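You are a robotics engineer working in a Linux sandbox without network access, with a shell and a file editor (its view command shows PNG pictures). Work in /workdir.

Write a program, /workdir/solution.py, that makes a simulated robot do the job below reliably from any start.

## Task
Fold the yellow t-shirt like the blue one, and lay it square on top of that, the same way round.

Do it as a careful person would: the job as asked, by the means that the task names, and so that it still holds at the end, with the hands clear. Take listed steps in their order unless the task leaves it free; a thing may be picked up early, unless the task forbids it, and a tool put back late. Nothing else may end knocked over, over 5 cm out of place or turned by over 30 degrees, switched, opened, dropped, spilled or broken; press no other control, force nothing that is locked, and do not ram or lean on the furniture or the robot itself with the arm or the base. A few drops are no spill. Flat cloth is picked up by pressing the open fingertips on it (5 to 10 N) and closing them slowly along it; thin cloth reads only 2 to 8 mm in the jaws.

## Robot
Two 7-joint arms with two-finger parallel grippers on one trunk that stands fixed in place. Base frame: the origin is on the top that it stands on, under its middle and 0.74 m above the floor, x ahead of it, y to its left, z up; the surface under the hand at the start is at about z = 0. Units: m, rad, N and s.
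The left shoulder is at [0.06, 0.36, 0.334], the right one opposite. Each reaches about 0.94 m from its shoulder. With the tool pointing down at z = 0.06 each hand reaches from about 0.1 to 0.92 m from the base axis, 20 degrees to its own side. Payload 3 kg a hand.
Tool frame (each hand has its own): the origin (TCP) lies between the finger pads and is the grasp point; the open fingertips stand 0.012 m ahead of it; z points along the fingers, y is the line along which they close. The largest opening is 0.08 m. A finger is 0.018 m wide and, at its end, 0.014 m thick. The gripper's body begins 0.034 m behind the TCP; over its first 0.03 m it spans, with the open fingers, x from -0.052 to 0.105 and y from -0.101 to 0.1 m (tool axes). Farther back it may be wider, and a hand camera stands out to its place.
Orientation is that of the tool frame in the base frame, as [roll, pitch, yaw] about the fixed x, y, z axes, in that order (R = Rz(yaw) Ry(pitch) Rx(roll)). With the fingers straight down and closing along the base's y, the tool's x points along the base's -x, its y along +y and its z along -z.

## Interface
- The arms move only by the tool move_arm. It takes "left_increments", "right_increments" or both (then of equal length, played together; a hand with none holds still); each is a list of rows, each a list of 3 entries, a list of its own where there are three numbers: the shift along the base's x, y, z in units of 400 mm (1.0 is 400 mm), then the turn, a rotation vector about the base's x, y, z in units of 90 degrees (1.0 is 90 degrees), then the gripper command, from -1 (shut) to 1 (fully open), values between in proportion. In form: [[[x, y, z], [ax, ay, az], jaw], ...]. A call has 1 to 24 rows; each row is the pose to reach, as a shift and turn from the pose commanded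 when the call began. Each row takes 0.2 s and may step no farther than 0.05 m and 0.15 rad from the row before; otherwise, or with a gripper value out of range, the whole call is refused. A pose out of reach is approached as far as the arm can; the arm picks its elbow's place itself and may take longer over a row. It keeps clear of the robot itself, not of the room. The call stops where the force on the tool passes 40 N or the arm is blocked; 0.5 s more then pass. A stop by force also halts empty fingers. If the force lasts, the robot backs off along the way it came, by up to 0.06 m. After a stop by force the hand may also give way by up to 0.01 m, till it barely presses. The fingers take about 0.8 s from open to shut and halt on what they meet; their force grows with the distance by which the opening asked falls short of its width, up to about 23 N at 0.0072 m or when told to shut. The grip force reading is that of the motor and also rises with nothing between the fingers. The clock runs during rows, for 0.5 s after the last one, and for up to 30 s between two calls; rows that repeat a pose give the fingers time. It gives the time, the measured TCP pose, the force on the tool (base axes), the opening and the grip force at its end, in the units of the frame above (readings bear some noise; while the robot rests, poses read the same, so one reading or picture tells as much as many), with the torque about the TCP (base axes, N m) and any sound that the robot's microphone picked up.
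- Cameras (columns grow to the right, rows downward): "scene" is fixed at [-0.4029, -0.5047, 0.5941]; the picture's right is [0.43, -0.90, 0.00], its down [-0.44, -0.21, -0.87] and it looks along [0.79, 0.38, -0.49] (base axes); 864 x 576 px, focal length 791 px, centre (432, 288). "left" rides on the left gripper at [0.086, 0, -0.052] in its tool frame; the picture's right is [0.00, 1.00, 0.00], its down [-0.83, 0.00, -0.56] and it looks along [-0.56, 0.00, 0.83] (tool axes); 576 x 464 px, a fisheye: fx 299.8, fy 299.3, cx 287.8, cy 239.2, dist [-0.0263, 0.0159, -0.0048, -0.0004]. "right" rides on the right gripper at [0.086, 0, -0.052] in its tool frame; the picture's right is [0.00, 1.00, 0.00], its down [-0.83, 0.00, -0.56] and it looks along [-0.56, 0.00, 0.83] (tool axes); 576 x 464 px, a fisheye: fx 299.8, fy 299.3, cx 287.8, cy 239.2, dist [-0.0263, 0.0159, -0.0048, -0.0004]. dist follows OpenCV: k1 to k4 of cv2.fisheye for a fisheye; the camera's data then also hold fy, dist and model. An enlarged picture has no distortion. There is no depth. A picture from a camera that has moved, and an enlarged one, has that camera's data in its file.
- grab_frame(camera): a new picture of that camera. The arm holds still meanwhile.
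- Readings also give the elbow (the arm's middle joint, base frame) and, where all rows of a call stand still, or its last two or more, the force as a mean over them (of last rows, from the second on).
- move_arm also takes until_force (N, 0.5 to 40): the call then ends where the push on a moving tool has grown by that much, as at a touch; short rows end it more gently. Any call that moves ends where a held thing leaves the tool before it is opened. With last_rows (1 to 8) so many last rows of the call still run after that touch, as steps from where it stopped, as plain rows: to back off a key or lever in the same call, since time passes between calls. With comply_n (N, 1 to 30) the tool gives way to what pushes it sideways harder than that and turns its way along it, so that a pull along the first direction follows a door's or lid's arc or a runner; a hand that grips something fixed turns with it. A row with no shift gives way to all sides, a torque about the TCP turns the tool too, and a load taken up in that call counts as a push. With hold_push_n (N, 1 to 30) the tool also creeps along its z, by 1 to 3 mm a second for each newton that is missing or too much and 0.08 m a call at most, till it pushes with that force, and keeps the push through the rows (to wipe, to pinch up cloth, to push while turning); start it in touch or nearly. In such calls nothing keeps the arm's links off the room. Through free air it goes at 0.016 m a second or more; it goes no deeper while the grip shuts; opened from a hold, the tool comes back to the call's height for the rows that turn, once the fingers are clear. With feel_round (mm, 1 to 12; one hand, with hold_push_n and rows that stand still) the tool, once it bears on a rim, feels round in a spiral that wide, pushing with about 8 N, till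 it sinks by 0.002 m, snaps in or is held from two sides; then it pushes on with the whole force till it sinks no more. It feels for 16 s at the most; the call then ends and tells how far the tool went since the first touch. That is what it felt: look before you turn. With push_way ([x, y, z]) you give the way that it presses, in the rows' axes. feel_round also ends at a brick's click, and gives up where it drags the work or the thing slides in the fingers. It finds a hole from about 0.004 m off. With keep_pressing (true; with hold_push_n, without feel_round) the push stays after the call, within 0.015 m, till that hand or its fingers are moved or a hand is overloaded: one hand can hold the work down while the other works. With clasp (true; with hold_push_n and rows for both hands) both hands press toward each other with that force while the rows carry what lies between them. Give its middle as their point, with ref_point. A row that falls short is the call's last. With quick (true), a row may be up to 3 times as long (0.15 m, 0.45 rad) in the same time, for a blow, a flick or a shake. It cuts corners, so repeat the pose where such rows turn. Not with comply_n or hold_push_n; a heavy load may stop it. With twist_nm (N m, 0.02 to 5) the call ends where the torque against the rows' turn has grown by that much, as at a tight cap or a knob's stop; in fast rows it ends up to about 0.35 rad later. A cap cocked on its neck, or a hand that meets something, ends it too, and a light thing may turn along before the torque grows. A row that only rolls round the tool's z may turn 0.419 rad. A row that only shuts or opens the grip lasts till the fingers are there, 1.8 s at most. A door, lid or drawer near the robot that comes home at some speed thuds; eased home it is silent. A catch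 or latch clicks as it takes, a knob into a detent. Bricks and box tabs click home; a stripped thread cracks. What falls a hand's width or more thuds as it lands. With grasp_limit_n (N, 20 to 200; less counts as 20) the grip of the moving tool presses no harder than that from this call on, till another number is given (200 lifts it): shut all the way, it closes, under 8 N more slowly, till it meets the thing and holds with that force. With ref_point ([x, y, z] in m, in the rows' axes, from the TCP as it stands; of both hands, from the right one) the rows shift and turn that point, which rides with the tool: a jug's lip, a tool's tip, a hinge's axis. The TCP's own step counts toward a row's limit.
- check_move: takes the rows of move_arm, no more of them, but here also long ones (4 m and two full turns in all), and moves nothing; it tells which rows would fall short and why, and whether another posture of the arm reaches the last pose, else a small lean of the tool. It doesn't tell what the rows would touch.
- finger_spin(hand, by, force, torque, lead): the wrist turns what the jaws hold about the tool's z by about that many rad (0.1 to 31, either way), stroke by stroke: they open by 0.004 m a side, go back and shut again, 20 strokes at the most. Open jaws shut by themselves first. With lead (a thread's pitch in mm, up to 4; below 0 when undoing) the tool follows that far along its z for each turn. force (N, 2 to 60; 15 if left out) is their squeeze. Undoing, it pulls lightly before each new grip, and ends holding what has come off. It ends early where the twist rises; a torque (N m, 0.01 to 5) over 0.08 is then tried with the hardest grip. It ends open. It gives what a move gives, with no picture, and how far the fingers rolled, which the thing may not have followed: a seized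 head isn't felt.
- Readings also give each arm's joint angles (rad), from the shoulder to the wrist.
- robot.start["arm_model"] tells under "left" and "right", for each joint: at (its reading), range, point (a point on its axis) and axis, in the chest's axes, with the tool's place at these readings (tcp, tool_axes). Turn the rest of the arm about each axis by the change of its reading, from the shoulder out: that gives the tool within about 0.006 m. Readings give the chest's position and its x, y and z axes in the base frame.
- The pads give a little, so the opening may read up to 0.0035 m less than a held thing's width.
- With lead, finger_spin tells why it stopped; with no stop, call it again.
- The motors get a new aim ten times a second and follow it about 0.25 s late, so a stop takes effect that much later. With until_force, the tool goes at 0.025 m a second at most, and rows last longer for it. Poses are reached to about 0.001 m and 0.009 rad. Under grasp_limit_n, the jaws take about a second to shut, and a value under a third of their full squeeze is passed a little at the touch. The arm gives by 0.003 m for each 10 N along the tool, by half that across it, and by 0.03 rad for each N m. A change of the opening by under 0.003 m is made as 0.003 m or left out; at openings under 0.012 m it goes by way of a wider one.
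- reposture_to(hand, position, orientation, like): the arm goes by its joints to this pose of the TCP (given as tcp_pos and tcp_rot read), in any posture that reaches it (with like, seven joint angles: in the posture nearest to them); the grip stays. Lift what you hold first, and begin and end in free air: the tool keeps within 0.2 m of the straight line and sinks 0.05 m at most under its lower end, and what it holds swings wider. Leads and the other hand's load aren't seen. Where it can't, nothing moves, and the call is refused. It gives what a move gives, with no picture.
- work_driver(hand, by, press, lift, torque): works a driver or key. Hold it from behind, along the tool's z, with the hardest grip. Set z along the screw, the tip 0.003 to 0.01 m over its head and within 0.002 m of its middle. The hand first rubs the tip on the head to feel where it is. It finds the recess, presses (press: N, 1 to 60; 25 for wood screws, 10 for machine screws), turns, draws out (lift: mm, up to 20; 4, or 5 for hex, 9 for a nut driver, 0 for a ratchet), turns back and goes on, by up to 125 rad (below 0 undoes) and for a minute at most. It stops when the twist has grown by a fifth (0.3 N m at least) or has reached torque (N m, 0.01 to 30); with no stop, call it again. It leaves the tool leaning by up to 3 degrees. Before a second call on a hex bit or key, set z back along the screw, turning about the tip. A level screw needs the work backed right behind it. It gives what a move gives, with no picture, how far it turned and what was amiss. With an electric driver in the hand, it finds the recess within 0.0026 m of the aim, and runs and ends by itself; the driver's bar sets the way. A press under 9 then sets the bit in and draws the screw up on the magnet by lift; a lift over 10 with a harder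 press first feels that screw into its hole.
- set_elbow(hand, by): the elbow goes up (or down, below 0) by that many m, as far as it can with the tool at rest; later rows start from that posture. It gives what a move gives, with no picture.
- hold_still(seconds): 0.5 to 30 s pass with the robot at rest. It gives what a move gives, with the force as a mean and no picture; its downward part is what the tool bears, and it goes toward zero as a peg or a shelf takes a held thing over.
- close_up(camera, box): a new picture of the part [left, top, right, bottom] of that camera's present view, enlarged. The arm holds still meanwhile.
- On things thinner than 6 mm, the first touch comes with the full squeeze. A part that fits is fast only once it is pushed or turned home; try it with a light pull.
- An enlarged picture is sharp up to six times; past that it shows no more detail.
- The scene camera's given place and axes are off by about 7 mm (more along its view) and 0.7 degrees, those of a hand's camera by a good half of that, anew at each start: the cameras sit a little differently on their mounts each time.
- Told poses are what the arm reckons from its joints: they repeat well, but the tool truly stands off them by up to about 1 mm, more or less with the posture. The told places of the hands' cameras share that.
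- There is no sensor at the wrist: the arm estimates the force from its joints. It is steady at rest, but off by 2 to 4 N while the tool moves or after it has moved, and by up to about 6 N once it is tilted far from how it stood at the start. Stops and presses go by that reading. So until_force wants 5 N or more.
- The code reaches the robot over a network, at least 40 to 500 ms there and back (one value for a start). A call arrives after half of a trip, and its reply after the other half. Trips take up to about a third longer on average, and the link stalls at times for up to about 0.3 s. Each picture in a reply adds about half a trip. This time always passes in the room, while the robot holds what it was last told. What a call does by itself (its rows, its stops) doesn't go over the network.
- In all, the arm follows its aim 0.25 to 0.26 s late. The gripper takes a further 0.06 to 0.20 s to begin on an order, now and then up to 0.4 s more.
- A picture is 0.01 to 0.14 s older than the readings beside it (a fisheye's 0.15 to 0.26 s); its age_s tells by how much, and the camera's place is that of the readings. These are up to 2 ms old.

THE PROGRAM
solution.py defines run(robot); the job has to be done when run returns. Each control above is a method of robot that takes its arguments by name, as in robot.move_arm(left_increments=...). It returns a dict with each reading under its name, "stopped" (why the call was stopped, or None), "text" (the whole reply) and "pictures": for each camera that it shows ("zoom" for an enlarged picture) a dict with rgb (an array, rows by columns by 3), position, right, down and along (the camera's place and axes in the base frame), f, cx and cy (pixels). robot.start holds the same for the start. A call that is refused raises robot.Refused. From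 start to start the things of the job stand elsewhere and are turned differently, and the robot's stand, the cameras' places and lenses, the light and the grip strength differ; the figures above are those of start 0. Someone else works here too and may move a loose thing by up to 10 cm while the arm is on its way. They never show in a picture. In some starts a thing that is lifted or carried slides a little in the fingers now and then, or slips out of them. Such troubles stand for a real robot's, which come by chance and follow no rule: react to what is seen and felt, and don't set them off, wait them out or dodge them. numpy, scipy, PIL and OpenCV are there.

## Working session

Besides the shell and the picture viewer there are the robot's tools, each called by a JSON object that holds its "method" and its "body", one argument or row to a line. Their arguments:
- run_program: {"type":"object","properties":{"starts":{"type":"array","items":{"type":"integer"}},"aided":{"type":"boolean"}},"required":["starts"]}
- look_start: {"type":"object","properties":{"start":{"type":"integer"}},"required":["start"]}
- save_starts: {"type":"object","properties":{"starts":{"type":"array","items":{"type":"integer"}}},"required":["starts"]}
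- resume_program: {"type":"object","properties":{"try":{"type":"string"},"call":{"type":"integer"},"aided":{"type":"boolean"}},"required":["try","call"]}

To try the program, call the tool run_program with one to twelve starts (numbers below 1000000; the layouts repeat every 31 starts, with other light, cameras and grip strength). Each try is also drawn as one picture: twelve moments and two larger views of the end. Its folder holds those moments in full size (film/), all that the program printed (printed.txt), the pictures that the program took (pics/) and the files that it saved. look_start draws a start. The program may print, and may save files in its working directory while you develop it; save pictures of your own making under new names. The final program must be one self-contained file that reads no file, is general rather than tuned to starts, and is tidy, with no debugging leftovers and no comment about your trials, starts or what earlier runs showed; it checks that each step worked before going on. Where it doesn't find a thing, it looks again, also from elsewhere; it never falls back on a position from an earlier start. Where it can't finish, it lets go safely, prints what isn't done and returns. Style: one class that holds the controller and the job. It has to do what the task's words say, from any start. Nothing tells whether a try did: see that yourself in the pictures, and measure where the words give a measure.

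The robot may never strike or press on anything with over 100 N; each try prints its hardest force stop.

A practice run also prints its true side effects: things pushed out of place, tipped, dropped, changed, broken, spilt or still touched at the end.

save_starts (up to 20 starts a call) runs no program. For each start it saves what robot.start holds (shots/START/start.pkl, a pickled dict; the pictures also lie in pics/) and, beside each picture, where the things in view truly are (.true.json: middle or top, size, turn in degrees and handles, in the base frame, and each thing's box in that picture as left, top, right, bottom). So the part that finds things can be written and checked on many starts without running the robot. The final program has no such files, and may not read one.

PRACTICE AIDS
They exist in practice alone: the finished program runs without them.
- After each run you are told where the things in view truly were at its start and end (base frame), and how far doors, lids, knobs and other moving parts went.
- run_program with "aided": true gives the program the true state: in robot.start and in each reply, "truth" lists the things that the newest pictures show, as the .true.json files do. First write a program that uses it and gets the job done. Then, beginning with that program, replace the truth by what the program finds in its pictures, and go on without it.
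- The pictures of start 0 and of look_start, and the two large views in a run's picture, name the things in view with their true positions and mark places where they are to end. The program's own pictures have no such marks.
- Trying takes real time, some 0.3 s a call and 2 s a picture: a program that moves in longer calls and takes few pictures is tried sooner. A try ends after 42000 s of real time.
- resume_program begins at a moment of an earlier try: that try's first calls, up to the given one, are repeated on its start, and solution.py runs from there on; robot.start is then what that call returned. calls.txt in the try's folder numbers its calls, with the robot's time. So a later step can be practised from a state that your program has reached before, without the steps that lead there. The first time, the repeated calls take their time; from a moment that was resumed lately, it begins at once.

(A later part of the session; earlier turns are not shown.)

```bash
cd /workdir && ls && wc -l src/* && cat src/00_head.py src/10_arm.py
```

```text
__pycache__
dev
pics
runs
shots
solution.py
src
start0
tmp
  119 src/00_head.py
  188 src/10_arm.py
  109 src/20_sight.py
  117 src/25_shirt.py
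  256 src/30_cloth.py
  390 src/40_job.py
 1179 total
"""Shake out a crumpled t-shirt, fold it like the blue one and lay it on that pile."""
from collections import namedtuple
from itertools import product

import cv2
import numpy as np
from scipy import ndimage
from scipy.optimize import least_squares
from scipy.spatial.transform import Rotation

HANDS = ("left", "right")
SIDE = {"left": 1.0, "right": -1.0}
OTHER = {"left": "right", "right": "left"}

# The right arm with all joints at zero, from its shoulder; the left one is its mirror image.
SHOULDER = np.array([0.06, -0.36, 0.334])
JOINT_POINTS = np.array([[0, 0, 0], [0, 0, 0], [0, 0, 0.316], [0.0825, 0, 0.316], [0, 0, 0.7], [0, 0, 0.7],
                         [-0.088, 0, 0.907]])
JOINT_LOW = np.array([-2.7, -1.6, -2.7, 0.75, -2.7, -0.4, -3.5])
JOINT_HIGH = np.array([2.7, 1.6, 2.7, 2.93, 2.7, 3.0, 1.95])
# Balls that cover an arm: the joint that carries each, its offset from that joint's point, its radius.
BALLS = np.array([
    [0, 0, 0, -0.27, 0.09], [0, 0, 0, -0.13, 0.065], [0, 0, 0.065, 0, 0.065], [0, 0, -0.065, 0, 0.065],
    [1, 0, 0, 0.11, 0.075], [1, 0, 0, 0.21, 0.062], [2, 0.0825, 0.06, 0, 0.062], [2, 0.0825, -0.06, 0, 0.062],
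    [3, -0.0825, 0, 0.09, 0.062], [4, 0, 0, -0.2, 0.068], [4, 0, 0, -0.1, 0.085], [4, 0, 0.075, -0.01, 0.052],
    [4, 0, -0.075, -0.01, 0.052], [5, 0, 0, 0, 0.055], [5, -0.088, 0, -0.015, 0.055], [6, 0, 0, -0.135, 0.06],
    [6, 0, 0.068, -0.067, 0.04], [6, 0, -0.068, -0.067, 0.04], [6, -0.012, 0, -0.06, 0.042],
    [6, 0.086, 0, -0.056, 0.027], [6, 0, 0, -0.012, 0.024]])
TRUNK_BALLS, WRIST_BALLS, HAND_BALLS = slice(0, 5), slice(11, None), slice(16, 20)
MAST = np.array([-0.04, 0.0])
TIP = 0.012
FINGERS_DOWN = np.diag([-1.0, 1.0, -1.0])

# How dearly a hand's yaw, tilt and roll may depart from those asked.
LOOSE, HOLDING, PINCHING, AIMING = (0.1, 0.4, 0.4), (1.5, 1.0, 1.0), (2.0, 2.0, 60.0), (2.0, 10.0, 10.0)

# The grid of all top views, and the heights of the floor and of the pile's top.
CELL = 0.002
MAP = np.stack(np.meshgrid(np.arange(0.0, 0.72, CELL), np.arange(-1.0, 1.0, CELL), indexing="ij"), 2)
FLOOR, PILE_TOP = -0.74, 0.04

# The flat shirt, as depth below the collar's tips and distance from the middle line.
LENGTH = 0.405
COLLAR = np.array([[0.014, 0.059], [0.0, 0.05], [0.012, 0.0], [0.0, -0.05], [0.014, -0.059]])
SHOULDER_SEAM, ARMPIT = np.array([0.04, 0.126]), np.array([0.18, 0.138])
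SLEEVE_EDGES = np.array([[0.015, 0.038], [0.072, 0.092]])
NECKLINE = ((0.062, 0.045), (0.079, 0.059))

# The folded shirt's width between the creases at its collar end and at its hem.
WIDTHS = (0.182, 0.172)

# A folded shirt, with the heading of its collar end; a flat one, with the axes of its depth and side as rows of frame.
Box = namedtuple("Box", "middle heading length width")
Lie = namedtuple("Lie", "collar frame shape corners error")
# A pinch: where, the line along which the jaws close, their gap, the height under the cloth, and whether the finger
# at the back of that line keeps its place.
Grip = namedtuple("Grip", "place out gap level anchored", defaults=(0.0, True))


def unit(v):
    v = np.asarray(v, float)
    return v / (np.linalg.norm(v) + 1e-12)


def heading(v):
    return float(np.arctan2(v[1], v[0]))


def along(angle):
    return np.array([np.cos(angle), np.sin(angle)])


def left_of(v):
    return v[..., ::-1] * [-1, 1]


def axes_of(angle):
    """The matrix that turns level vectors by that angle."""
    return np.column_stack([along(angle), along(angle + np.pi / 2)])


def wrap(angle):
    return (angle + np.pi) % (2 * np.pi) - np.pi


def tool_axes(angles):
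    """The tool's axes for yaw, tilt (about the closing line) and roll; all zero is fingers down, camera behind."""
    angles = np.asarray(angles, float)
    turns = Rotation.from_euler("ZYX", angles.reshape(-1, 3)).as_matrix()
    return (turns @ FINGERS_DOWN).reshape(angles.shape + (3,))


class Trouble(Exception):
    """A step did not go as meant; it is tried again from a fresh look."""


class Mess(Trouble):
    """The shirt is not in the shape that a step needs; it has to be shaken out anew."""


class NoWay(Trouble):
    """A planned move is not safe, and nothing has moved."""


class ShirtFolder:
    """The controller of both arms and the job. A pose is x, y, z, yaw, tilt, roll and the jaws' opening."""

    def __init__(self, robot):
        self.robot = robot
        self.state = robot.start
        self.pose = {}
        self.opening = {h: 0.08 for h in HANDS}
        self.walls = np.array([-0.21, 0.62, -0.56, 0.56])
        self.table = self.room = self.pile = self.shirt_at = self.collar = None
        self.chance = np.random.default_rng(0)
        self.read(robot.start)

    def trace(self, *words, **things):
        pass

    # ------------------------------------------------------------------ moving

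    def read(self, reply):
        """Take over a reply's readings, with each yaw counted as the wrist has wound it."""
        self.state = reply
        for h in HANDS:
            place, joints = np.array(reply[h + "_tcp_pos"], float), reply[h + "_joint angles"]
            axes = Rotation.from_euler("xyz", reply[h + "_tcp_rot"]).as_matrix()
            angles = Rotation.from_matrix(axes @ FINGERS_DOWN).as_euler("ZYX")
            wound = heading(place[:2] - self.shoulder(h)) + SIDE[h] * joints[6]
            angles[0] = wound + wrap(angles[0] - wound)
            self.pose[h] = np.r_[place, angles, self.opening[h]]
        return reply

    @staticmethod
    def shoulder(hand):
        return SHOULDER[:2] * [1, -SIDE[hand]]

    def send(self, rows, **options):
        """One call of move_arm through the poses rows[hand]."""
        for h, poses in rows.items():
            shifts = (poses[:, :3] - self.pose[h][:3]) / 0.4
            turns = Rotation.from_matrix(tool_axes(poses[:, 3:6]) @ tool_axes(self.pose[h][3:6]).T).as_rotvec()
            jaws = np.clip(poses[:, 6] / 0.04 - 1, -1, 1)
            options[h + "_increments"] = [[s.tolist(), (t / (np.pi / 2)).tolist(), float(j)]
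                                          for s, t, j in zip(shifts, turns, jaws)]
            self.opening[h] = float(poses[-1, 6])
        return self.read(self.robot.move_arm(**options))

    def follow(self, route, step=0.045):
        """Move through the poses route[hand], both hands in step; step is the way per row, for each leg."""
        chains = {h: np.vstack([self.pose[h], poses]) for h, poses in route.items()}
        legs = np.abs(np.diff(np.stack(list(chains.values())), axis=1))
        counts = np.maximum(np.linalg.norm(legs[..., :3], axis=2) / step, legs[..., 3:6].sum(2) / 0.14).max(0)
        rows = {h: self.spread(chain, np.ceil(counts + 1e-6).astype(int)) for h, chain in chains.items()}
        total = len(next(iter(rows.values())))
        for part in np.array_split(np.arange(total), -(-total // 24)):
            reply = self.send({h: poses[part] for h, poses in rows.items()})
            if reply["stopped"]:
                raise Trouble(reply["stopped"])
            if any(np.linalg.norm(self.pose[h][:3] - rows[h][part[-1], :3]) > 0.02 for h in rows):
                self.trace("short", [line for line in reply["text"].splitlines() if "reach" in line])
                raise Trouble("a hand fell short of its way")

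    @staticmethod
    def spread(chain, counts):
        """The poses along a chain (second last axis) with counts[i] steps on leg i."""
        legs = np.repeat(np.arange(len(counts)), counts)
        share = np.concatenate([np.arange(1, n + 1) / n for n in counts])[:, None]
        return chain[..., legs, :] * (1 - share) + chain[..., legs + 1, :] * share

    # ---------------------------------------------------------------- planning

    @staticmethod
    def links(joints):
        """Each joint's point and axes for a batch of right-arm postures; the last point is the TCP."""
        x, y, z = (np.tile(axis, (len(joints), 1)) for axis in np.eye(3))
        point, points, frames = np.tile(SHOULDER, (len(joints), 1)), [], []
        for i, (dx, _, dz) in enumerate(np.diff(JOINT_POINTS, axis=0, prepend=0)):
            point = point + dx * x + dz * z
            c, s = np.cos(joints[:, i:i + 1]), np.sin(joints[:, i:i + 1])
            if i % 2:
                x, z = c * x - s * z, s * x + c * z
            else:
                x, y = c * x + s * y, c * y - s * x
            points.append(point)
            frames.append(np.stack([x, y, z], 2))
        return np.stack(points, 1), np.stack(frames, 1)

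    def foresee(self, hand, poses):
        """The joints, the balls and the tool's lag as the arm follows each of a batch of ways by least motion."""
        flip = -SIDE[hand]
        places, axes = poses[..., :3] * [1, flip, 1], tool_axes(poses[..., 3:6] * [flip, 1, flip])
        joints = np.tile(self.state[hand + "_joint angles"], (len(poses), 1))
        points, frames = self.links(joints)
        carrier, way = BALLS[:, 0].astype(int), []
        for i in range(poses.shape[1]):
            hinges = frames[:, np.arange(7), :, [2, 1, 2, 1, 2, 1, 2]].swapaxes(0, 1)
            slope = np.concatenate([np.cross(hinges, points[:, 6:] - points), hinges], 2)
            turn = axes[:, i] @ frames[:, 6].swapaxes(1, 2)
            twist = (turn - turn.swapaxes(1, 2))[:, [2, 0, 1], [1, 2, 0]] / 2
            miss = np.concatenate([places[:, i] - points[:, 6], twist], 1)[..., None]
            joints = joints + (slope @ np.linalg.solve(slope.swapaxes(1, 2) @ slope + 2e-4 * np.eye(6), miss))[..., 0]
            points, frames = self.links(joints)
            balls = points[:, carrier] + (frames[:, carrier] * BALLS[:, None, 1:4]).sum(3)
            way.append((joints, balls * [1, flip, 1], np.linalg.norm(places[:, i] - points[:, 6], axis=1)))
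        return [np.stack(part, 1) for part in zip(*way)]

    def faults(self, ways):
        """How far, in metres, each step of a batch of ways comes within the margins of each kind of danger."""
        def gaps(a, b, radii_a, radii_b):
            squares = (a * a).sum(3)[..., None] + (b * b).sum(3)[..., None, :] - 2 * a @ b.swapaxes(2, 3)
            return (np.sqrt(np.abs(squares)) - radii_b).min(3) - radii_a

        radii, found, bodies = BALLS[:, 4], [], []
        for h in HANDS:
            if h not in ways:
                bodies.append(self.foresee(h, self.pose[h][None, None])[1])
                continue
            joints, balls, lag = self.foresee(h, ways[h])
            x, y, z = np.moveaxis(balls, 3, 0)
            ground = np.clip(PILE_TOP - self.beyond(self.pile, balls[..., :2]), 0, PILE_TOP) if self.pile else 0
            room = np.minimum.reduce([x - self.walls[0], self.walls[1] - x, y - self.walls[2], self.walls[3] - y])
            found += [0.15 * np.maximum(JOINT_LOW - joints, joints - JOINT_HIGH), lag[..., None] - 0.006,
                      2 * (radii - room)[..., 4:], radii + 0.055 - np.hypot(x - MAST[0], y - MAST[1]),
                      radii + 0.075 - np.linalg.norm(balls - [0, 0, 0.06], axis=3),
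                      np.maximum(radii + 0.008 - z, radii + ground - z)[..., HAND_BALLS],
                      0.025 - gaps(balls[:, :, WRIST_BALLS], balls[:, :, TRUNK_BALLS], radii[WRIST_BALLS],
                                   radii[TRUNK_BALLS])]
            bodies.append(balls)
        found.append(0.02 - gaps(*bodies, radii, radii))
        return np.stack([np.linalg.norm(np.maximum(f, 0), axis=2) for f in found], 2)

    def leanings(self, route, weights):
        """First guesses at the hands' turns: none, wrists drawn back into easy reach, and wrists leaning apart too."""
        guesses = np.zeros((3,) + weights.shape)
        for i, (h, poses) in enumerate(route.items()):
            arm = poses[:, :2] - self.shoulder(h)
            radius = np.linalg.norm(arm, axis=1, keepdims=True)
            span = np.hypot(radius - 0.088, poses[:, 2:3] - 0.127)
            gap = poses[:, :2] - route.get(OTHER[h], poses)[:, :2]
            reaching = arm / radius * (np.clip(span, 0.27, 0.68) - span) / 0.2
            parting = 2 * gap * (np.linalg.norm(gap, axis=1, keepdims=True) < 0.22)
            for guess, lean in zip(guesses[1:], (reaching, reaching + parting)):
                ahead = along(poses[:, 3]).T
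                guess[i, :, 1] = 1.2 * (lean * ahead).sum(1)
                guess[i, :, 2] = -(lean * left_of(ahead)).sum(1) * (weights[i, :, 2] < 20)
        return guesses

    def ease(self, route, stiffness, rounds):
        """Turn the hands of a route as little as keeps the arms clear; gives route, cost and worst fault."""
        hands = list(route)
        chains = np.stack([np.vstack([self.pose[h], route[h]]) for h in hands])
        legs = np.abs(np.diff(chains, axis=1))
        lengths = np.linalg.norm(legs[..., :3], axis=2)
        counts = np.ceil(np.maximum(lengths / 0.05, legs[..., 3:6].sum(2) / 0.25).max(0) + 1e-6).astype(int)
        weights = np.array([stiffness[h] for h in hands], float)
        steady = 0.08 / (lengths[:, 1:, None] + 0.02)
        present = self.faults({h: self.pose[h][None, None] for h in hands})

        def errors(turns):
            tried = np.repeat(chains[None], len(turns), 0)
            tried[:, :, 1:, 3:6] += turns
            faults = self.faults({h: self.spread(tried[:, i], counts) for i, h in enumerate(hands)})
            faults = np.maximum(faults - present * 0.7 ** np.arange(faults.shape[1])[:, None], 0)
            parts = (turns * weights, np.diff(turns, axis=2) * steady, 80 * faults)
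            return np.concatenate([p.reshape(len(turns), -1) for p in parts], 1), faults.max((1, 2)), tried

        guesses = self.leanings(route, weights)
        found = errors(guesses)
        best = np.argmin((found[0] ** 2).sum(1))
        turns, (error, worst, tried) = guesses[best], (part[best] for part in found)
        nudges = 0.02 * np.eye(turns.size).reshape((-1,) + turns.shape)
        for _ in range(rounds):
            if worst < 0.001 and not turns.any():
                break
            slope = (errors(turns + nudges)[0] - error) / 0.02
            moves = np.array([np.linalg.solve(slope @ slope.T + damping * np.eye(turns.size), -slope @ error)
                              for damping in (0.01, 0.3, 2, 10, 60, 400)])
            options = turns + np.clip(moves, -0.5, 0.5).reshape((-1,) + turns.shape)
            found = errors(options)
            best = np.argmin((found[0] ** 2).sum(1))
            gain = error @ error - found[0][best] @ found[0][best]
            if gain > 0:
                turns, (error, worst, tried) = options[best], (part[best] for part in found)
            if gain < 0.02 * (error @ error):
                break
        return {h: tried[i, 1:] for i, h in enumerate(hands)}, error @ error + 0.004 * counts.sum(), worst

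    def plan(self, route, stiffness, detour=False):
        """The cost and the best form of a route; with a detour to its start, the hands may be turned by half turns."""
        route = {h: np.array(poses, float) for h, poses in route.items()}
        choices = []
        for h, poses in route.items():
            arm = np.arctan2(*(poses[:, :2] - self.shoulder(h)).T[::-1])
            middle = np.mean(arm - poses[:, 3]) - 0.78 * SIDE[h]
            choices.append(sorted(np.pi * np.arange(-6, 7), key=lambda turn: abs(turn - middle))[:2] if detour else [0.0])
        variants = [{h: poses + turn * np.eye(7)[3] for (h, poses), turn in zip(route.items(), choice)}
                    for choice in product(*choices)]
        if detour:
            variants = [{h: np.vstack([self.between(h, self.pose[h], poses[0]), poses]) for h, poses in variant.items()}
                        for variant in variants]
        if len(variants) > 2:
            variants = sorted(variants, key=lambda variant: self.ease(variant, stiffness, 2)[1])[:2]
        best, cost, worst = min((self.ease(variant, stiffness, 10) for variant in variants), key=lambda r: r[1])
        self.trace("plan", cost=cost, worst=worst)
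        return (cost if worst < 0.02 else np.inf), best
```

```bash
cd /workdir && cat src/20_sight.py src/25_shirt.py
```

```text
    # ------------------------------------------------------------------ seeing

    def photo(self, hand):
        return self.robot.grab_frame(camera=hand)["pictures"][hand]

    @staticmethod
    def sample(picture, points):
        """The picture's colours at a sheet of points in the base frame; black where it does not show them."""
        x, y, z = ((points - picture["position"]) @ np.array(picture[axis]) for axis in ("right", "down", "along"))
        radius = np.hypot(x, y) + 1e-9
        angle = np.minimum(np.arctan2(radius, z), 1.5)
        if picture.get("model") == "fisheye":
            bent = angle * np.polyval(np.r_[picture["dist"][::-1], 1], angle ** 2) + 9 * (angle > 1.0)
        else:
            bent = np.tan(angle)
        u = picture["cx"] - 0.5 + picture["f"] * bent * x / radius
        v = picture["cy"] - 0.5 + picture.get("fy", picture["f"]) * bent * y / radius
        return cv2.remap(picture["rgb"], u.astype(np.float32), v.astype(np.float32), cv2.INTER_LINEAR)

    def top_view(self, picture, height):
        """The picture as a map of the level plane at that height."""
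        return self.sample(picture, np.dstack([MAP, np.full(MAP.shape[:2], height)]))

    @staticmethod
    def tints(image):
        """Redness, yellowness and brightness, as logarithms so that shade does not change the first two."""
        red, green, blue = np.moveaxis(np.log(cv2.GaussianBlur(image.astype(np.float32), (0, 0), 0.7) + 4), 2, 0)
        return red - green, green - blue, green

    @staticmethod
    def largest(mask):
        """The largest patch of a mask, without its holes."""
        labels, count = ndimage.label(ndimage.binary_opening(mask, iterations=1))
        if not count:
            return labels > 0
        return ndimage.binary_fill_holes(labels == 1 + np.argmax(np.bincount(labels.ravel())[1:]))

    def yellow(self, image):
        redness, yellowness, _ = self.tints(image)
        core = self.largest((yellowness > 0.72) & (redness < 0.5))
        if core.sum() < 100:
            return core & False
        return self.largest((yellowness > np.median(yellowness[core]) - 0.33) & (redness < 0.55)
                            & ndimage.binary_dilation(core, iterations=10))

    def blue(self, image):
        redness, yellowness, _ = self.tints(image)
        return self.largest((redness < -0.15) & (yellowness < -0.02) & (redness + yellowness < -0.35))

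    def map_table(self, pictures):
        """Find the table's edges, the walls beyond them and the room left between the things on it."""
        view = np.where(MAP[..., 1:] > 0, *(self.top_view(pictures[h], 0.0) for h in HANDS))
        redness, _, brightness = self.tints(view)
        x, y = MAP[:, 0, 0], MAP[0, :, 1]
        shirt = ndimage.binary_dilation(self.yellow(view), iterations=5)
        for h in HANDS:
            half = SIDE[h] * y > 0
            redness[:, half] -= np.median(redness[np.ix_((x > 0.15) & (x < 0.45), half & (np.abs(y) < 0.45))])
        wood = (np.abs(ndimage.uniform_filter(redness, 5)) < 0.085) & (brightness > 2.5)
        top = wood | shirt | ndimage.binary_dilation(self.blue(view), iterations=12)

        def edge(places, share, start):
            beyond = places[(places > start) & (share < 0.4)]
            return beyond.min() if beyond.size else places.max()

        far = edge(x, top[:, np.abs(y) < 0.45].mean(1), 0.3)
        across = top[(x > 0.15) & (x < far - 0.02)].mean(0)
        left, right = edge(y, across, 0.4), -edge(-y, across, 0.4)
        self.table = np.array([far, right, left])
        front = 1.0 if self.floor_shows(pictures, far) else far
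        self.walls = np.array([min(far - 0.725, -0.2), front, right - 0.02, left + 0.02])
        inside = (x < far - 0.01)[:, None] & (y > right + 0.01) & (y < left - 0.01)
        things = ndimage.binary_opening(inside & ~wood & ~shirt, iterations=4)
        self.room = ndimage.distance_transform_edt(~things & (self.beyond(self.pile, MAP) > 0)) * CELL

    def room_at(self, points):
        """How far points on the table are from the nearest thing."""
        return ndimage.map_coordinates(self.room, ((np.atleast_2d(points) - MAP[0, 0]) / CELL).T, order=0, mode="nearest")

    def floor_shows(self, pictures, far):
        """Whether both cameras see the same floor beyond the table's far edge, so that no wall stands there."""
        eye = np.mean([pictures[h]["position"] for h in HANDS], 0)
        start = eye[0] + (far + 0.015 - eye[0]) * (eye[2] - FLOOR) / eye[2]
        floor = np.stack(np.meshgrid(start + np.arange(0, 0.26, 0.004), np.arange(-0.6, 0.6, 0.004), FLOOR,
                                     indexing="ij"), 3)[:, :, 0]
        grains = []
        for h in HANDS:
            brightness = self.tints(self.sample(pictures[h], floor))[2]
            grains.append(np.clip(brightness - cv2.GaussianBlur(brightness, (0, 0), 4), -0.05, 0.05))
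        match = cv2.matchTemplate(grains[0], grains[1][8:-8, 8:-8], cv2.TM_CCOEFF_NORMED).max()
        self.trace("floor", match=match)
        return match > 0.22

    def find_pile(self, picture):
        """The blue shirt, whose collar end is the one with seams; None unless all of it shows."""
        view = self.top_view(picture, PILE_TOP)
        mask = ndimage.binary_opening(self.blue(view), iterations=5)
        if mask.sum() * CELL ** 2 < 0.028:
            return None
        _, sides, angle = cv2.minAreaRect(MAP[mask].astype(np.float32))
        box = self.fit_box(mask, np.radians(angle + 90 * (sides[1] > sides[0])))
        brightness = self.tints(view)[2]
        lines = np.maximum(cv2.GaussianBlur(brightness, (0, 0), 3) - cv2.GaussianBlur(brightness, (0, 0), 1), 0)
        ahead, aside = np.moveaxis((MAP - box.middle) @ axes_of(box.heading), 2, 0)
        ends = [np.mean(lines[(np.abs(way * ahead - box.length / 2 + 0.05) < 0.025) & (np.abs(aside) < 0.045)] ** 2)
                for way in (1, -1)]
        self.trace("pile", ends=np.sqrt(ends))
        return box._replace(heading=wrap(box.heading + np.pi * (ends[1] > ends[0])))

    # ----------------------------------------------------------- reading shapes

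    @staticmethod
    def outline(mask):
        """The points round a patch, in order and about 4 mm apart."""
        contour = max(cv2.findContours(mask.astype(np.uint8), cv2.RETR_EXTERNAL, cv2.CHAIN_APPROX_NONE)[0], key=len)
        return MAP[contour[::2, 0, 1], contour[::2, 0, 0]]

    @staticmethod
    def tip_of(mask, way):
        """The point of a patch that lies farthest along a way, and the way in which the patch points there."""
        points = MAP[mask]
        tip = points[np.argmax(points @ way)]
        return tip, unit(tip - points[np.linalg.norm(points - tip, axis=1) < 0.05].mean(0))

    @staticmethod
    def distances(points, corners):
        """From each point to the nearest side of a polygon."""
        sides = np.roll(corners, -1, 0) - corners
        offsets = points[:, None] - corners
        share = np.clip((offsets * sides).sum(2) / ((sides * sides).sum(1) + 1e-12), 0, 1)
        return np.linalg.norm(offsets - share[..., None] * sides, axis=2).min(1)

    @staticmethod
    def far_sleeve(far_pit, swing, sleeve):
        """The outline, as depth and side, from the far armpit round the sleeve and along the collar."""
        shoulder, armpit = SHOULDER_SEAM + [0, far_pit - ARMPIT[1]], np.array([ARMPIT[0], far_pit])
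        cuff = [root + sleeve * axes_of(swing) @ edge for root, edge in zip((armpit, shoulder), SLEEVE_EDGES)]
        return [armpit, *cuff, shoulder, *COLLAR]

    def fit_outline(self, mask, outline, usual, leeway, slant):
        """The outline(*shape), lying across in front of the robot with its neck either way, that best matches a patch."""
        rim, usual, leeway = self.outline(mask)[::2], np.array(usual), np.array(leeway)
        apart = ndimage.distance_transform_edt(mask == ndimage.binary_erosion(mask)) * CELL
        model = outline(*usual)
        counts = np.ceil(np.linalg.norm(np.roll(model, -1, 0) - model, axis=1) / 0.03).astype(int)

        def frame(angle, side):
            return axes_of(angle).T * [[1], [side]]

        def placed(values, side):
            corners = values[:2] + outline(*values[3:]) @ frame(values[2], side)
            return corners, self.spread(np.vstack([corners, corners[:1]]), counts)

        def misses(values, side):
            corners, marks = placed(values, side)
            back = ndimage.map_coordinates(apart, ((marks - MAP[0, 0]) / CELL).T, order=1, mode="nearest")
            return np.r_[self.distances(rim, corners), back, 0.005 * (values[3:] - usual) / leeway]

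        fits = []
        for side, turn, shift in product((1, -1), (-0.25, 0.0, 0.25), (0.0, 0.02)):
            start = np.r_[0, 0, turn - side * (np.pi / 2 + slant), usual]
            start[:2] = rim.mean(0) - placed(start, side)[1].mean(0) + [shift, 0]
            fits.append((least_squares(misses, start, args=(side,), loss="soft_l1", f_scale=0.003, max_nfev=12,
                                       x_scale=np.r_[0.02, 0.02, 0.1, leeway]), side))
        fit, side = min(fits, key=lambda f: f[0].cost)
        self.trace("fits", costs=np.array([1e3 * min(f.cost for f, s in fits if s == k) for k in (1, -1)]))
        return Lie(fit.x[:2], frame(fit.x[2], side), fit.x[3:], placed(fit.x, side)[0],
                   np.sqrt(np.mean(fit.fun[:len(rim)] ** 2)))

    def fit_slanting(self, mask):
        """The shirt lying doubled along the line from its near cuff to its far hem corner."""
        def outline(hem_depth, hem_side, cuff_depth, cuff_side, swing, sleeve):
            return np.array([(hem_depth, hem_side), *self.far_sleeve(ARMPIT[1], swing, sleeve),
                             SHOULDER_SEAM * [1, -1], (cuff_depth, cuff_side)])

        return self.fit_outline(mask, outline, (LENGTH, ARMPIT[1], 0.12, -0.21, 0.0, 1.0),
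                                (0.02, 0.02, 0.02, 0.02, 0.2, 0.2), 0.85)

    def fit_flat(self, mask):
        """The shirt lying flat with its near side folded in."""
        def outline(near_top, near_hem, far_pit, far_hem, near_length, far_length, swing, sleeve):
            shoulder = np.interp(near_top, (COLLAR[0, 1], SHOULDER_SEAM[1]), (COLLAR[0, 0], SHOULDER_SEAM[0]))
            return np.array([(near_length, -near_hem), (far_length, far_hem), *self.far_sleeve(far_pit, swing, sleeve),
                             (shoulder, -near_top)])

        return self.fit_outline(mask, outline, (0.1, 0.1, ARMPIT[1], ARMPIT[1], LENGTH, LENGTH, 0.0, 1.0),
                                (0.03, 0.04, 0.012, 0.025, 0.02, 0.02, 0.2, 0.4), 0.0)

    def neckline(self, picture, collar, frame, height, arc=(-1.25, 1.25)):
        """How clearly the deep front neckline shows at a collar whose depth and side run along frame's rows."""
        grid = np.stack(np.meshgrid(np.arange(-0.03, 0.13, 0.001), np.arange(-0.1, 0.1, 0.001), indexing="ij"), 2)
        image = self.sample(picture, np.dstack([collar + grid @ frame, np.full(grid.shape[:2], height)]))
        brightness = np.log(image.astype(np.float32).mean(2) + 4)
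        dd, dn, nn = (ndimage.gaussian_filter(brightness, 2.0, order) for order in ((2, 0), (1, 1), (0, 2)))
        shifts = np.stack(np.meshgrid(np.arange(-20, 21), np.arange(-20, 21)), 2).reshape(-1, 1, 2)
        angles = np.linspace(*arc, 40)
        scores = []
        for deep, wide in NECKLINE:
            line = np.column_stack([0.012 + (deep - 0.012) * np.cos(angles), wide * np.sin(angles)])
            d, n = (normal := np.array([wide * np.cos(angles), (deep - 0.012) * np.sin(angles)])) / np.hypot(*normal)
            cells = tuple(np.moveaxis(np.round((line - grid[0, 0]) / 0.001).astype(int) + shifts, 2, 0))
            scores.append(np.clip(d * d * dd[cells] + 2 * d * n * dn[cells] + n * n * nn[cells], -0.004, 0.004).mean(1))
        score = np.mean(scores, 0) / 0.004
        return score.max(), shifts[np.argmax(score), 0] * 0.001

    def fit_box(self, mask, collar):
        """The rectangle that best matches a folded shirt whose collar end has about that heading."""
        rim = self.outline(mask)
        angle = np.radians(cv2.minAreaRect(rim.astype(np.float32))[2])
        angle = collar + (angle - collar + np.pi / 4) % (np.pi / 2) - np.pi / 4
        spans = np.ptp(np.percentile(MAP[mask] @ axes_of(angle), [2, 98], axis=0), axis=0)
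        fit = least_squares(lambda v: self.beyond(Box(v[:2], *v[2:]), rim), np.r_[MAP[mask].mean(0), angle, spans],
                            loss="soft_l1", f_scale=0.003, x_scale=[1, 1, 10, 1, 1])
        return Box(fit.x[:2], *fit.x[2:])

    @staticmethod
    def beyond(box, points):
        """How far points lie outside a rectangle; below zero inside."""
        return (np.abs((points - box.middle) @ axes_of(box.heading)) - [box.length / 2, box.width / 2]).max(-1)

    @staticmethod
    def rim_of(box):
        """The corners and the sides' middles of a rectangle, in order."""
        shares = np.array([[1, 1], [0, 1], [-1, 1], [-1, 0], [-1, -1], [0, -1], [1, -1], [1, 0]]) / 2
        return box.middle + shares * [box.length, box.width] @ axes_of(box.heading).T
```

```bash
cd /workdir && cat src/30_cloth.py
```

```text
    # ------------------------------------------------------------ hands at work

    def at(self, hand, place, height, yaw=None, tilt=0.0, opening=None):
        """A pose for a hand; yaw and opening stay as they are unless given."""
        now = self.pose[hand]
        return np.array([*place[:2], height, now[3] if yaw is None else yaw, tilt, 0.0,
                         now[6] if opening is None else opening])

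    def go(self, route, stiffness, step=0.045):
        """Plan and follow a route whose poses have the same stiffness for both hands."""
        self.follow(self.clear([(route, stiffness)]), step)

    def clear(self, options, detour=False):
        """The planned form of the first easy one of some routes, or else of the easiest."""
        least, best = np.inf, None
        for route, stiffness in options:
            cost, eased = self.plan(route, {h: stiffness for h in route}, detour)
            if cost < least:
                least, best = cost, eased
            if least < 1.2 * len(route) ** 2:
                break
        if best is None:
            raise NoWay("no clear way for the arms")
        return best

    def reach(self, hand, place):
        """How awkward a place on the table is for a hand: 0 where it is neither too near nor too far."""
        radius = np.linalg.norm(np.asarray(place) - self.shoulder(hand), axis=-1)
        crowding = 0.24 - np.linalg.norm(np.asarray(place) - self.shoulder(OTHER[hand]), axis=-1)
        return np.maximum(0, np.maximum.reduce([0.33 - radius, radius - 0.77, crowding]))

    def between(self, hand, first, last):
        """A pose halfway between two, turned much like the lower one, that keeps away from the hand's shoulder."""
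        pose = (first + last) / 2
        pose[3] += 0.35 * (last[3] - first[3]) * np.sign(first[2] - last[2])
        arm = pose[:2] - self.shoulder(hand)
        pose[:2] += unit(arm) * max(0, 0.4 - np.linalg.norm(arm))
        return pose

    def park(self, over=None):
        """Raise both hands to look down, each at its half of the table or one of them at a place; gives that hand."""
        low, high = self.walls[2:] + [0.16, -0.16]
        places, near = {h: (0.38, 0.34 * SIDE[h]) for h in HANDS}, None
        if over is not None:
            near = HANDS[int(over[1] < np.clip(0, low + 0.42, high - 0.42))]
            places[near] = (np.clip(over[0] + 0.03, 0.36, 0.42), np.clip(over[1], low, high))
            places[OTHER[near]] = (0.38, -SIDE[near] * max(0.34, 0.42 - SIDE[near] * over[1]))
        route = {}
        for h, pose in self.pose.items():
            risen = np.r_[pose[:2], max(pose[2], min(pose[2] + 0.05, 0.14)), pose[3:]]
            end = self.at(h, places[h], 0.52, yaw=0.0, tilt=0.35, opening=0.08)
            if np.abs(end - pose).max() > 0.025:
                route[h] = [risen, self.between(h, risen, end), end]
        stiffness = [HOLDING, LOOSE, AIMING]
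        options = [(route, stiffness)]
        if len(route) == 2:
            options += [({h: poses[:1] * 2 + poses[1:] if h == late else poses + poses[-1:] for h, poses in route.items()},
                         [HOLDING, LOOSE, LOOSE, AIMING]) for late in HANDS]
        if route:
            self.follow(self.clear(options))
        for h in HANDS:
            if abs(self.state[h + "_joint angles"][2]) > 0.5:
                self.straighten(h, self.pose[h])
        return near

    def straighten(self, hand, pose):
        """Go to a pose by the joints, with the elbow upright."""
        turn = heading(pose[:2] - self.shoulder(hand)) * -SIDE[hand]
        orientation = Rotation.from_matrix(tool_axes(pose[3:6])).as_euler("xyz")
        try:
            self.read(self.robot.reposture_to(hand=hand, position=pose[:3].tolist(), orientation=orientation.tolist(),
                                              like=[turn, -0.4, 0, 2.0, 0, 2.0, turn]))
        except self.robot.Refused:
            pass

    def approach(self, options, sliding=False):
        """The route for the best of some options, each of them the hands' grips and ways onward (x, y, z, turn)."""
        routes = []
        for grips, ways in options:
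            route = {}
            for h, grip in grips.items():
                yaw = heading(grip.out) + np.pi / 2
                route[h] = [self.at(h, grip.place, height, yaw, opening=grip.gap)
                            for height in (max(grip.level, PILE_TOP) + 0.05, grip.level + TIP + 0.004)]
                route[h] += [self.at(h, row, row[2], yaw + row[3], opening=grip.gap * sliding) for row in ways.get(h, ())]
            routes.append((route, [LOOSE, HOLDING, PINCHING] + [PINCHING if sliding else HOLDING] * (len(route[h]) - 2)))
        try:
            return self.clear(routes, detour=True)
        except NoWay:
            if any(self.holds(h) for h in HANDS):
                raise
            self.park()
            return self.clear(routes, detour=True)

    def press(self, route, push=7.0):
        """Go down an approach, and lower the open fingertips till they bear on the cloth."""
        self.follow({h: poses[:2] for h, poses in route.items()})
        idle = {h: self.state[h + "_ft_force"][2] for h in route}
        shares = np.linspace(0, 1, 7)[1:, None]
        goals = {h: poses[2] + [0, 0, 0.002, 0, 0, 0, 0] for h, poses in route.items()}
        touched = self.send({h: self.pose[h] + shares * (goals[h] - self.pose[h]) for h in route}, until_force=8)["stopped"]
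        if max(self.pose[h][2] - goals[h][2] for h in route) > 0.016:
            raise Trouble("something stands under a hand")
        drops = {h: 0.001 if touched else 0.0048 for h in route}
        for _ in range(8):
            self.send({h: self.pose[h] - np.outer([0.6, 1.0], [0, 0, drop, 0, 0, 0, 0]) for h, drop in drops.items()})
            pushes = {h: self.state[h + "_ft_force"][2] - idle[h] for h in route}
            self.trace("press", z=np.array([self.pose[h][2] for h in route]) * 1000, push=np.array(list(pushes.values())))
            drops = {h: np.clip((push - now) * 0.0003, -0.003, 0.003) for h, now in pushes.items()
                     if not 0.7 * push <= now <= 1.6 * push}
            if not drops:
                return

    def either_hand(self, grip, way):
        """The options for one hand's work, the hand that reaches better first."""
        places = np.vstack([grip.place, way[:, :2]])
        hands = sorted(HANDS, key=lambda h: self.reach(h, places).max() - 0.02 * SIDE[h] * places[:, 1].mean())
        return [({h: grip}, {h: way}) for h in hands]

    def take(self, *options):
        """Pinch the cloth as in the best of the options; gives the poses of the ways onward."""
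        route = self.approach(options)
        grips = next(grips for grips, _ in options if grips.keys() == route.keys()
                     and all(np.allclose(grips[h].place, route[h][1, :2]) for h in grips))
        self.press(route)
        rows, share = {}, np.array([0.2, 0.4, 0.6, 0.8, 1.0, 1.0])
        for h, grip in grips.items():
            rows[h] = np.tile(self.pose[h], (len(share), 1))
            rows[h][:, 6] *= 1 - share
            rows[h][:, :2] -= np.outer(np.minimum(share, 0.85) * (grip.gap / 2 if grip.anchored else 0.003), grip.out)
        if self.send(rows)["stopped"]:
            self.release(grips, 0.0)
        self.trace("pinched")
        if not all(self.holds(h) for h in grips):
            raise Trouble("a pinch came up empty")
        return {h: poses[3:] for h, poses in route.items()}

    def slide(self, box, goal, level, push):
        """Set a hand's open fingertips on the folded shirt, and slide and turn it from where it lies to a goal."""
        turn, options = wrap(goal.heading - box.heading), []
        for h, shift in product(HANDS, (0.0, 0.025, 0.05, -0.03)):
            offset = shift * unit((box.middle + goal.middle) / 2 - self.shoulder(h))
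            way = np.array([(*(box.middle + share * (goal.middle - box.middle) + axes_of((share - 0.5) * turn) @ offset),
                             level + TIP + 0.002, share * turn) for share in np.linspace(0, 1, 4)])
            arm = min(way[:, :2] - self.shoulder(h), key=np.linalg.norm)
            grip = Grip(way[0, :2], along(heading(arm) + (np.pi - turn) / 2), 0.08, level)
            options.append((self.reach(h, way[:, :2]).max() + 0.3 * abs(shift), {h: grip}, {h: way[1:]}))
        route = self.approach([option[1:] for option in sorted(options, key=lambda option: option[0])[:5]], sliding=True)
        self.press(route, push)
        for h, poses in route.items():
            poses[:, 2] = self.pose[h][2]
            self.follow({h: poses[3:]}, 0.022)
        self.trace("state")
        self.shirt_at = goal.middle

    def holds(self, hand):
        return self.opening[hand] == 0 and 0.0008 < self.state[hand + "_width"] < 0.025

    def release(self, hands, opening=0.04):
        self.send({h: np.r_[self.pose[h][:6], opening][None] for h in hands})

    @staticmethod
    def and_off(way):
        """A way with one more row, 4 cm on and 3 cm up, for the hand to leave by."""
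        way = np.array(way)
        return np.vstack([way, way[-1] + [*(0.04 * unit(way[-1, :2] - way[-3, :2])), 0.03, 0]])

    def put(self, route, step=0.025):
        """Follow a route, and open the jaws on its last leg, so that the pinched edge falls forward."""
        self.follow({h: poses[:-1] for h, poses in route.items()}, step)
        shares = np.tile([0, 0, 0.1, 0.45, 0.8, 1.0], (7, 1)).T
        shares[:, 2] **= 3
        rows = {h: self.pose[h] + shares * np.clip(poses[-1] - poses[-2], -0.15, 0.15) for h, poses in route.items()}
        self.send({h: np.column_stack([poses[:, :6], np.full(len(poses), 0.025)]) for h, poses in rows.items()})

    def let_go(self):
        """Bring whatever hangs from the hands down to the table, and open them."""
        high = sorted((h for h in HANDS if self.holds(h) and self.pose[h][2] > 0.1), key=lambda h: abs(self.pose[h][1]))
        for h in HANDS:
            if self.opening[h] < 0.02 and h not in high[:1]:
                self.release([h])
        for h in high[:1]:
            spot = self.free_spot()
            try:
                self.go({h: [self.at(h, spot, max(self.pose[h][2], 0.3)), self.at(h, spot - [0.04, 0], 0.08)]}, [LOOSE] * 2)
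            except Trouble:
                pass
            self.shirt_at = self.pose[h][:2]
            self.release([h])

    def free_spot(self):
        """A free place on the table that both hands reach well."""
        spots = np.column_stack([np.full(41, 0.38), np.linspace(-0.2, 0.2, 41)])
        return spots[np.argmax(np.minimum(self.room_at(spots), 0.15) - 0.2 * np.abs(spots[:, 1]))]

    def stretch(self):
        """Draw the hands apart till the cloth between them is taut; gives their distance without the stretch."""
        hand = min(HANDS, key=lambda h: abs(self.pose[h][1]))
        way = unit(self.pose[hand][:3] - self.pose[OTHER[hand]][:3])
        reply = self.send({hand: self.pose[hand] + np.outer(np.arange(1, 9) * 0.02, np.r_[way, 0, 0, 0, 0])},
                          until_force=5)
        self.trace("state", span=np.linalg.norm(self.pose["left"][:3] - self.pose["right"][:3]))
        if not (reply["stopped"] and all(self.holds(h) for h in HANDS)):
            raise Trouble("the cloth did not come taut")
        return 0.92 * np.linalg.norm(self.pose["left"][:3] - self.pose["right"][:3])

    def find_spot(self, span, cloth):
        """Where to lay cloth held by two hands: their middle and the heading in which it trails away from them.

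        cloth lists its points as distance outward from the hands and to their left."""
        x, y, angle = (g.ravel() for g in np.meshgrid(np.arange(0.16, 0.4, 0.01), np.arange(-0.6, 0.6, 0.01),
                                                      np.arange(-0.3, 0.31, 0.1)))
        out = along(angle).T

        def place(outward, left):
            return np.column_stack([x, y]) + outward * out + left * left_of(out)

        cost = 0.02 * np.abs(angle) + 0.01 * np.abs(y) - 0.1 * np.minimum(x, 0.3)
        far, right, left = self.table
        for point in cloth:
            points = place(*point)
            loose = point[0] > 0.25 and self.walls[1] > far + 0.1
            cost += np.maximum(0, 0.035 - self.room_at(points))
            cost += np.maximum(0, points[:, 0] - far + 0.03) * (0.3 if loose else 1.5)
        for h in HANDS:
            end, start = (place(outward, SIDE[h] * span / 2) for outward in (0.02, 0.32))
            near, wide = (np.linalg.norm(points - self.shoulder(h), axis=1) for points in (end, start))
            cost += 0.3 * self.reach(h, end) + np.maximum(0, 0.25 - near) + 0.5 * np.maximum(0, wide - 0.72)
            cost += 0.3 * np.maximum(0, start[:, 0] - self.walls[1] + 0.1)
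            cost += 2 * np.maximum(0, np.maximum(end[:, 1] - left, right - end[:, 1]) + 0.09)
        best = np.argmin(cost)
        self.trace("spot", x=x[best], y=y[best], angle=angle[best], cost=cost[best])
        return np.array([x[best], y[best]]), angle[best]

    def laying(self, spot, span, depth, turn):
        """The hands' way, as rows of x, y, z, turn, that hangs cloth free and trails it onto the table at a spot."""
        middle, angle = spot
        first = min(depth + 0.06, self.walls[1] - 0.08 - middle[0] - abs(np.sin(angle)) * span / 2)
        stations = [(first - 0.02, depth + 0.07), (first, depth + 0.01), (first - 0.07, depth - 0.035), (0.05, 0.04),
                    (0.02, 0.018)]
        return {h: [(*(middle + axes_of(angle) @ [outward, SIDE[h] * span / 2]), height, turn)
                    for outward, height in stations] for h in HANDS}

    def lay(self, spot, span, depth):
        """Lay down what the two hands hold, and let go."""
        turn = wrap(spot[1] + np.pi / 2 - heading(self.pose["left"][:2] - self.pose["right"][:2]))
        way = self.laying(spot, span, depth, turn)
        route = {h: [self.at(h, row, row[2], self.pose[h][3] + row[3]) for row in way[h]] for h in HANDS}
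        self.set_down(self.clear([(route, [HOLDING] * 5)]))

    def set_down(self, route):
        self.follow({h: poses[:-4] for h, poses in route.items()}, 0.04)
        self.trace("hanging")
        self.follow({h: poses[-4:] for h, poses in route.items()}, 0.03)
        self.release(route)
```

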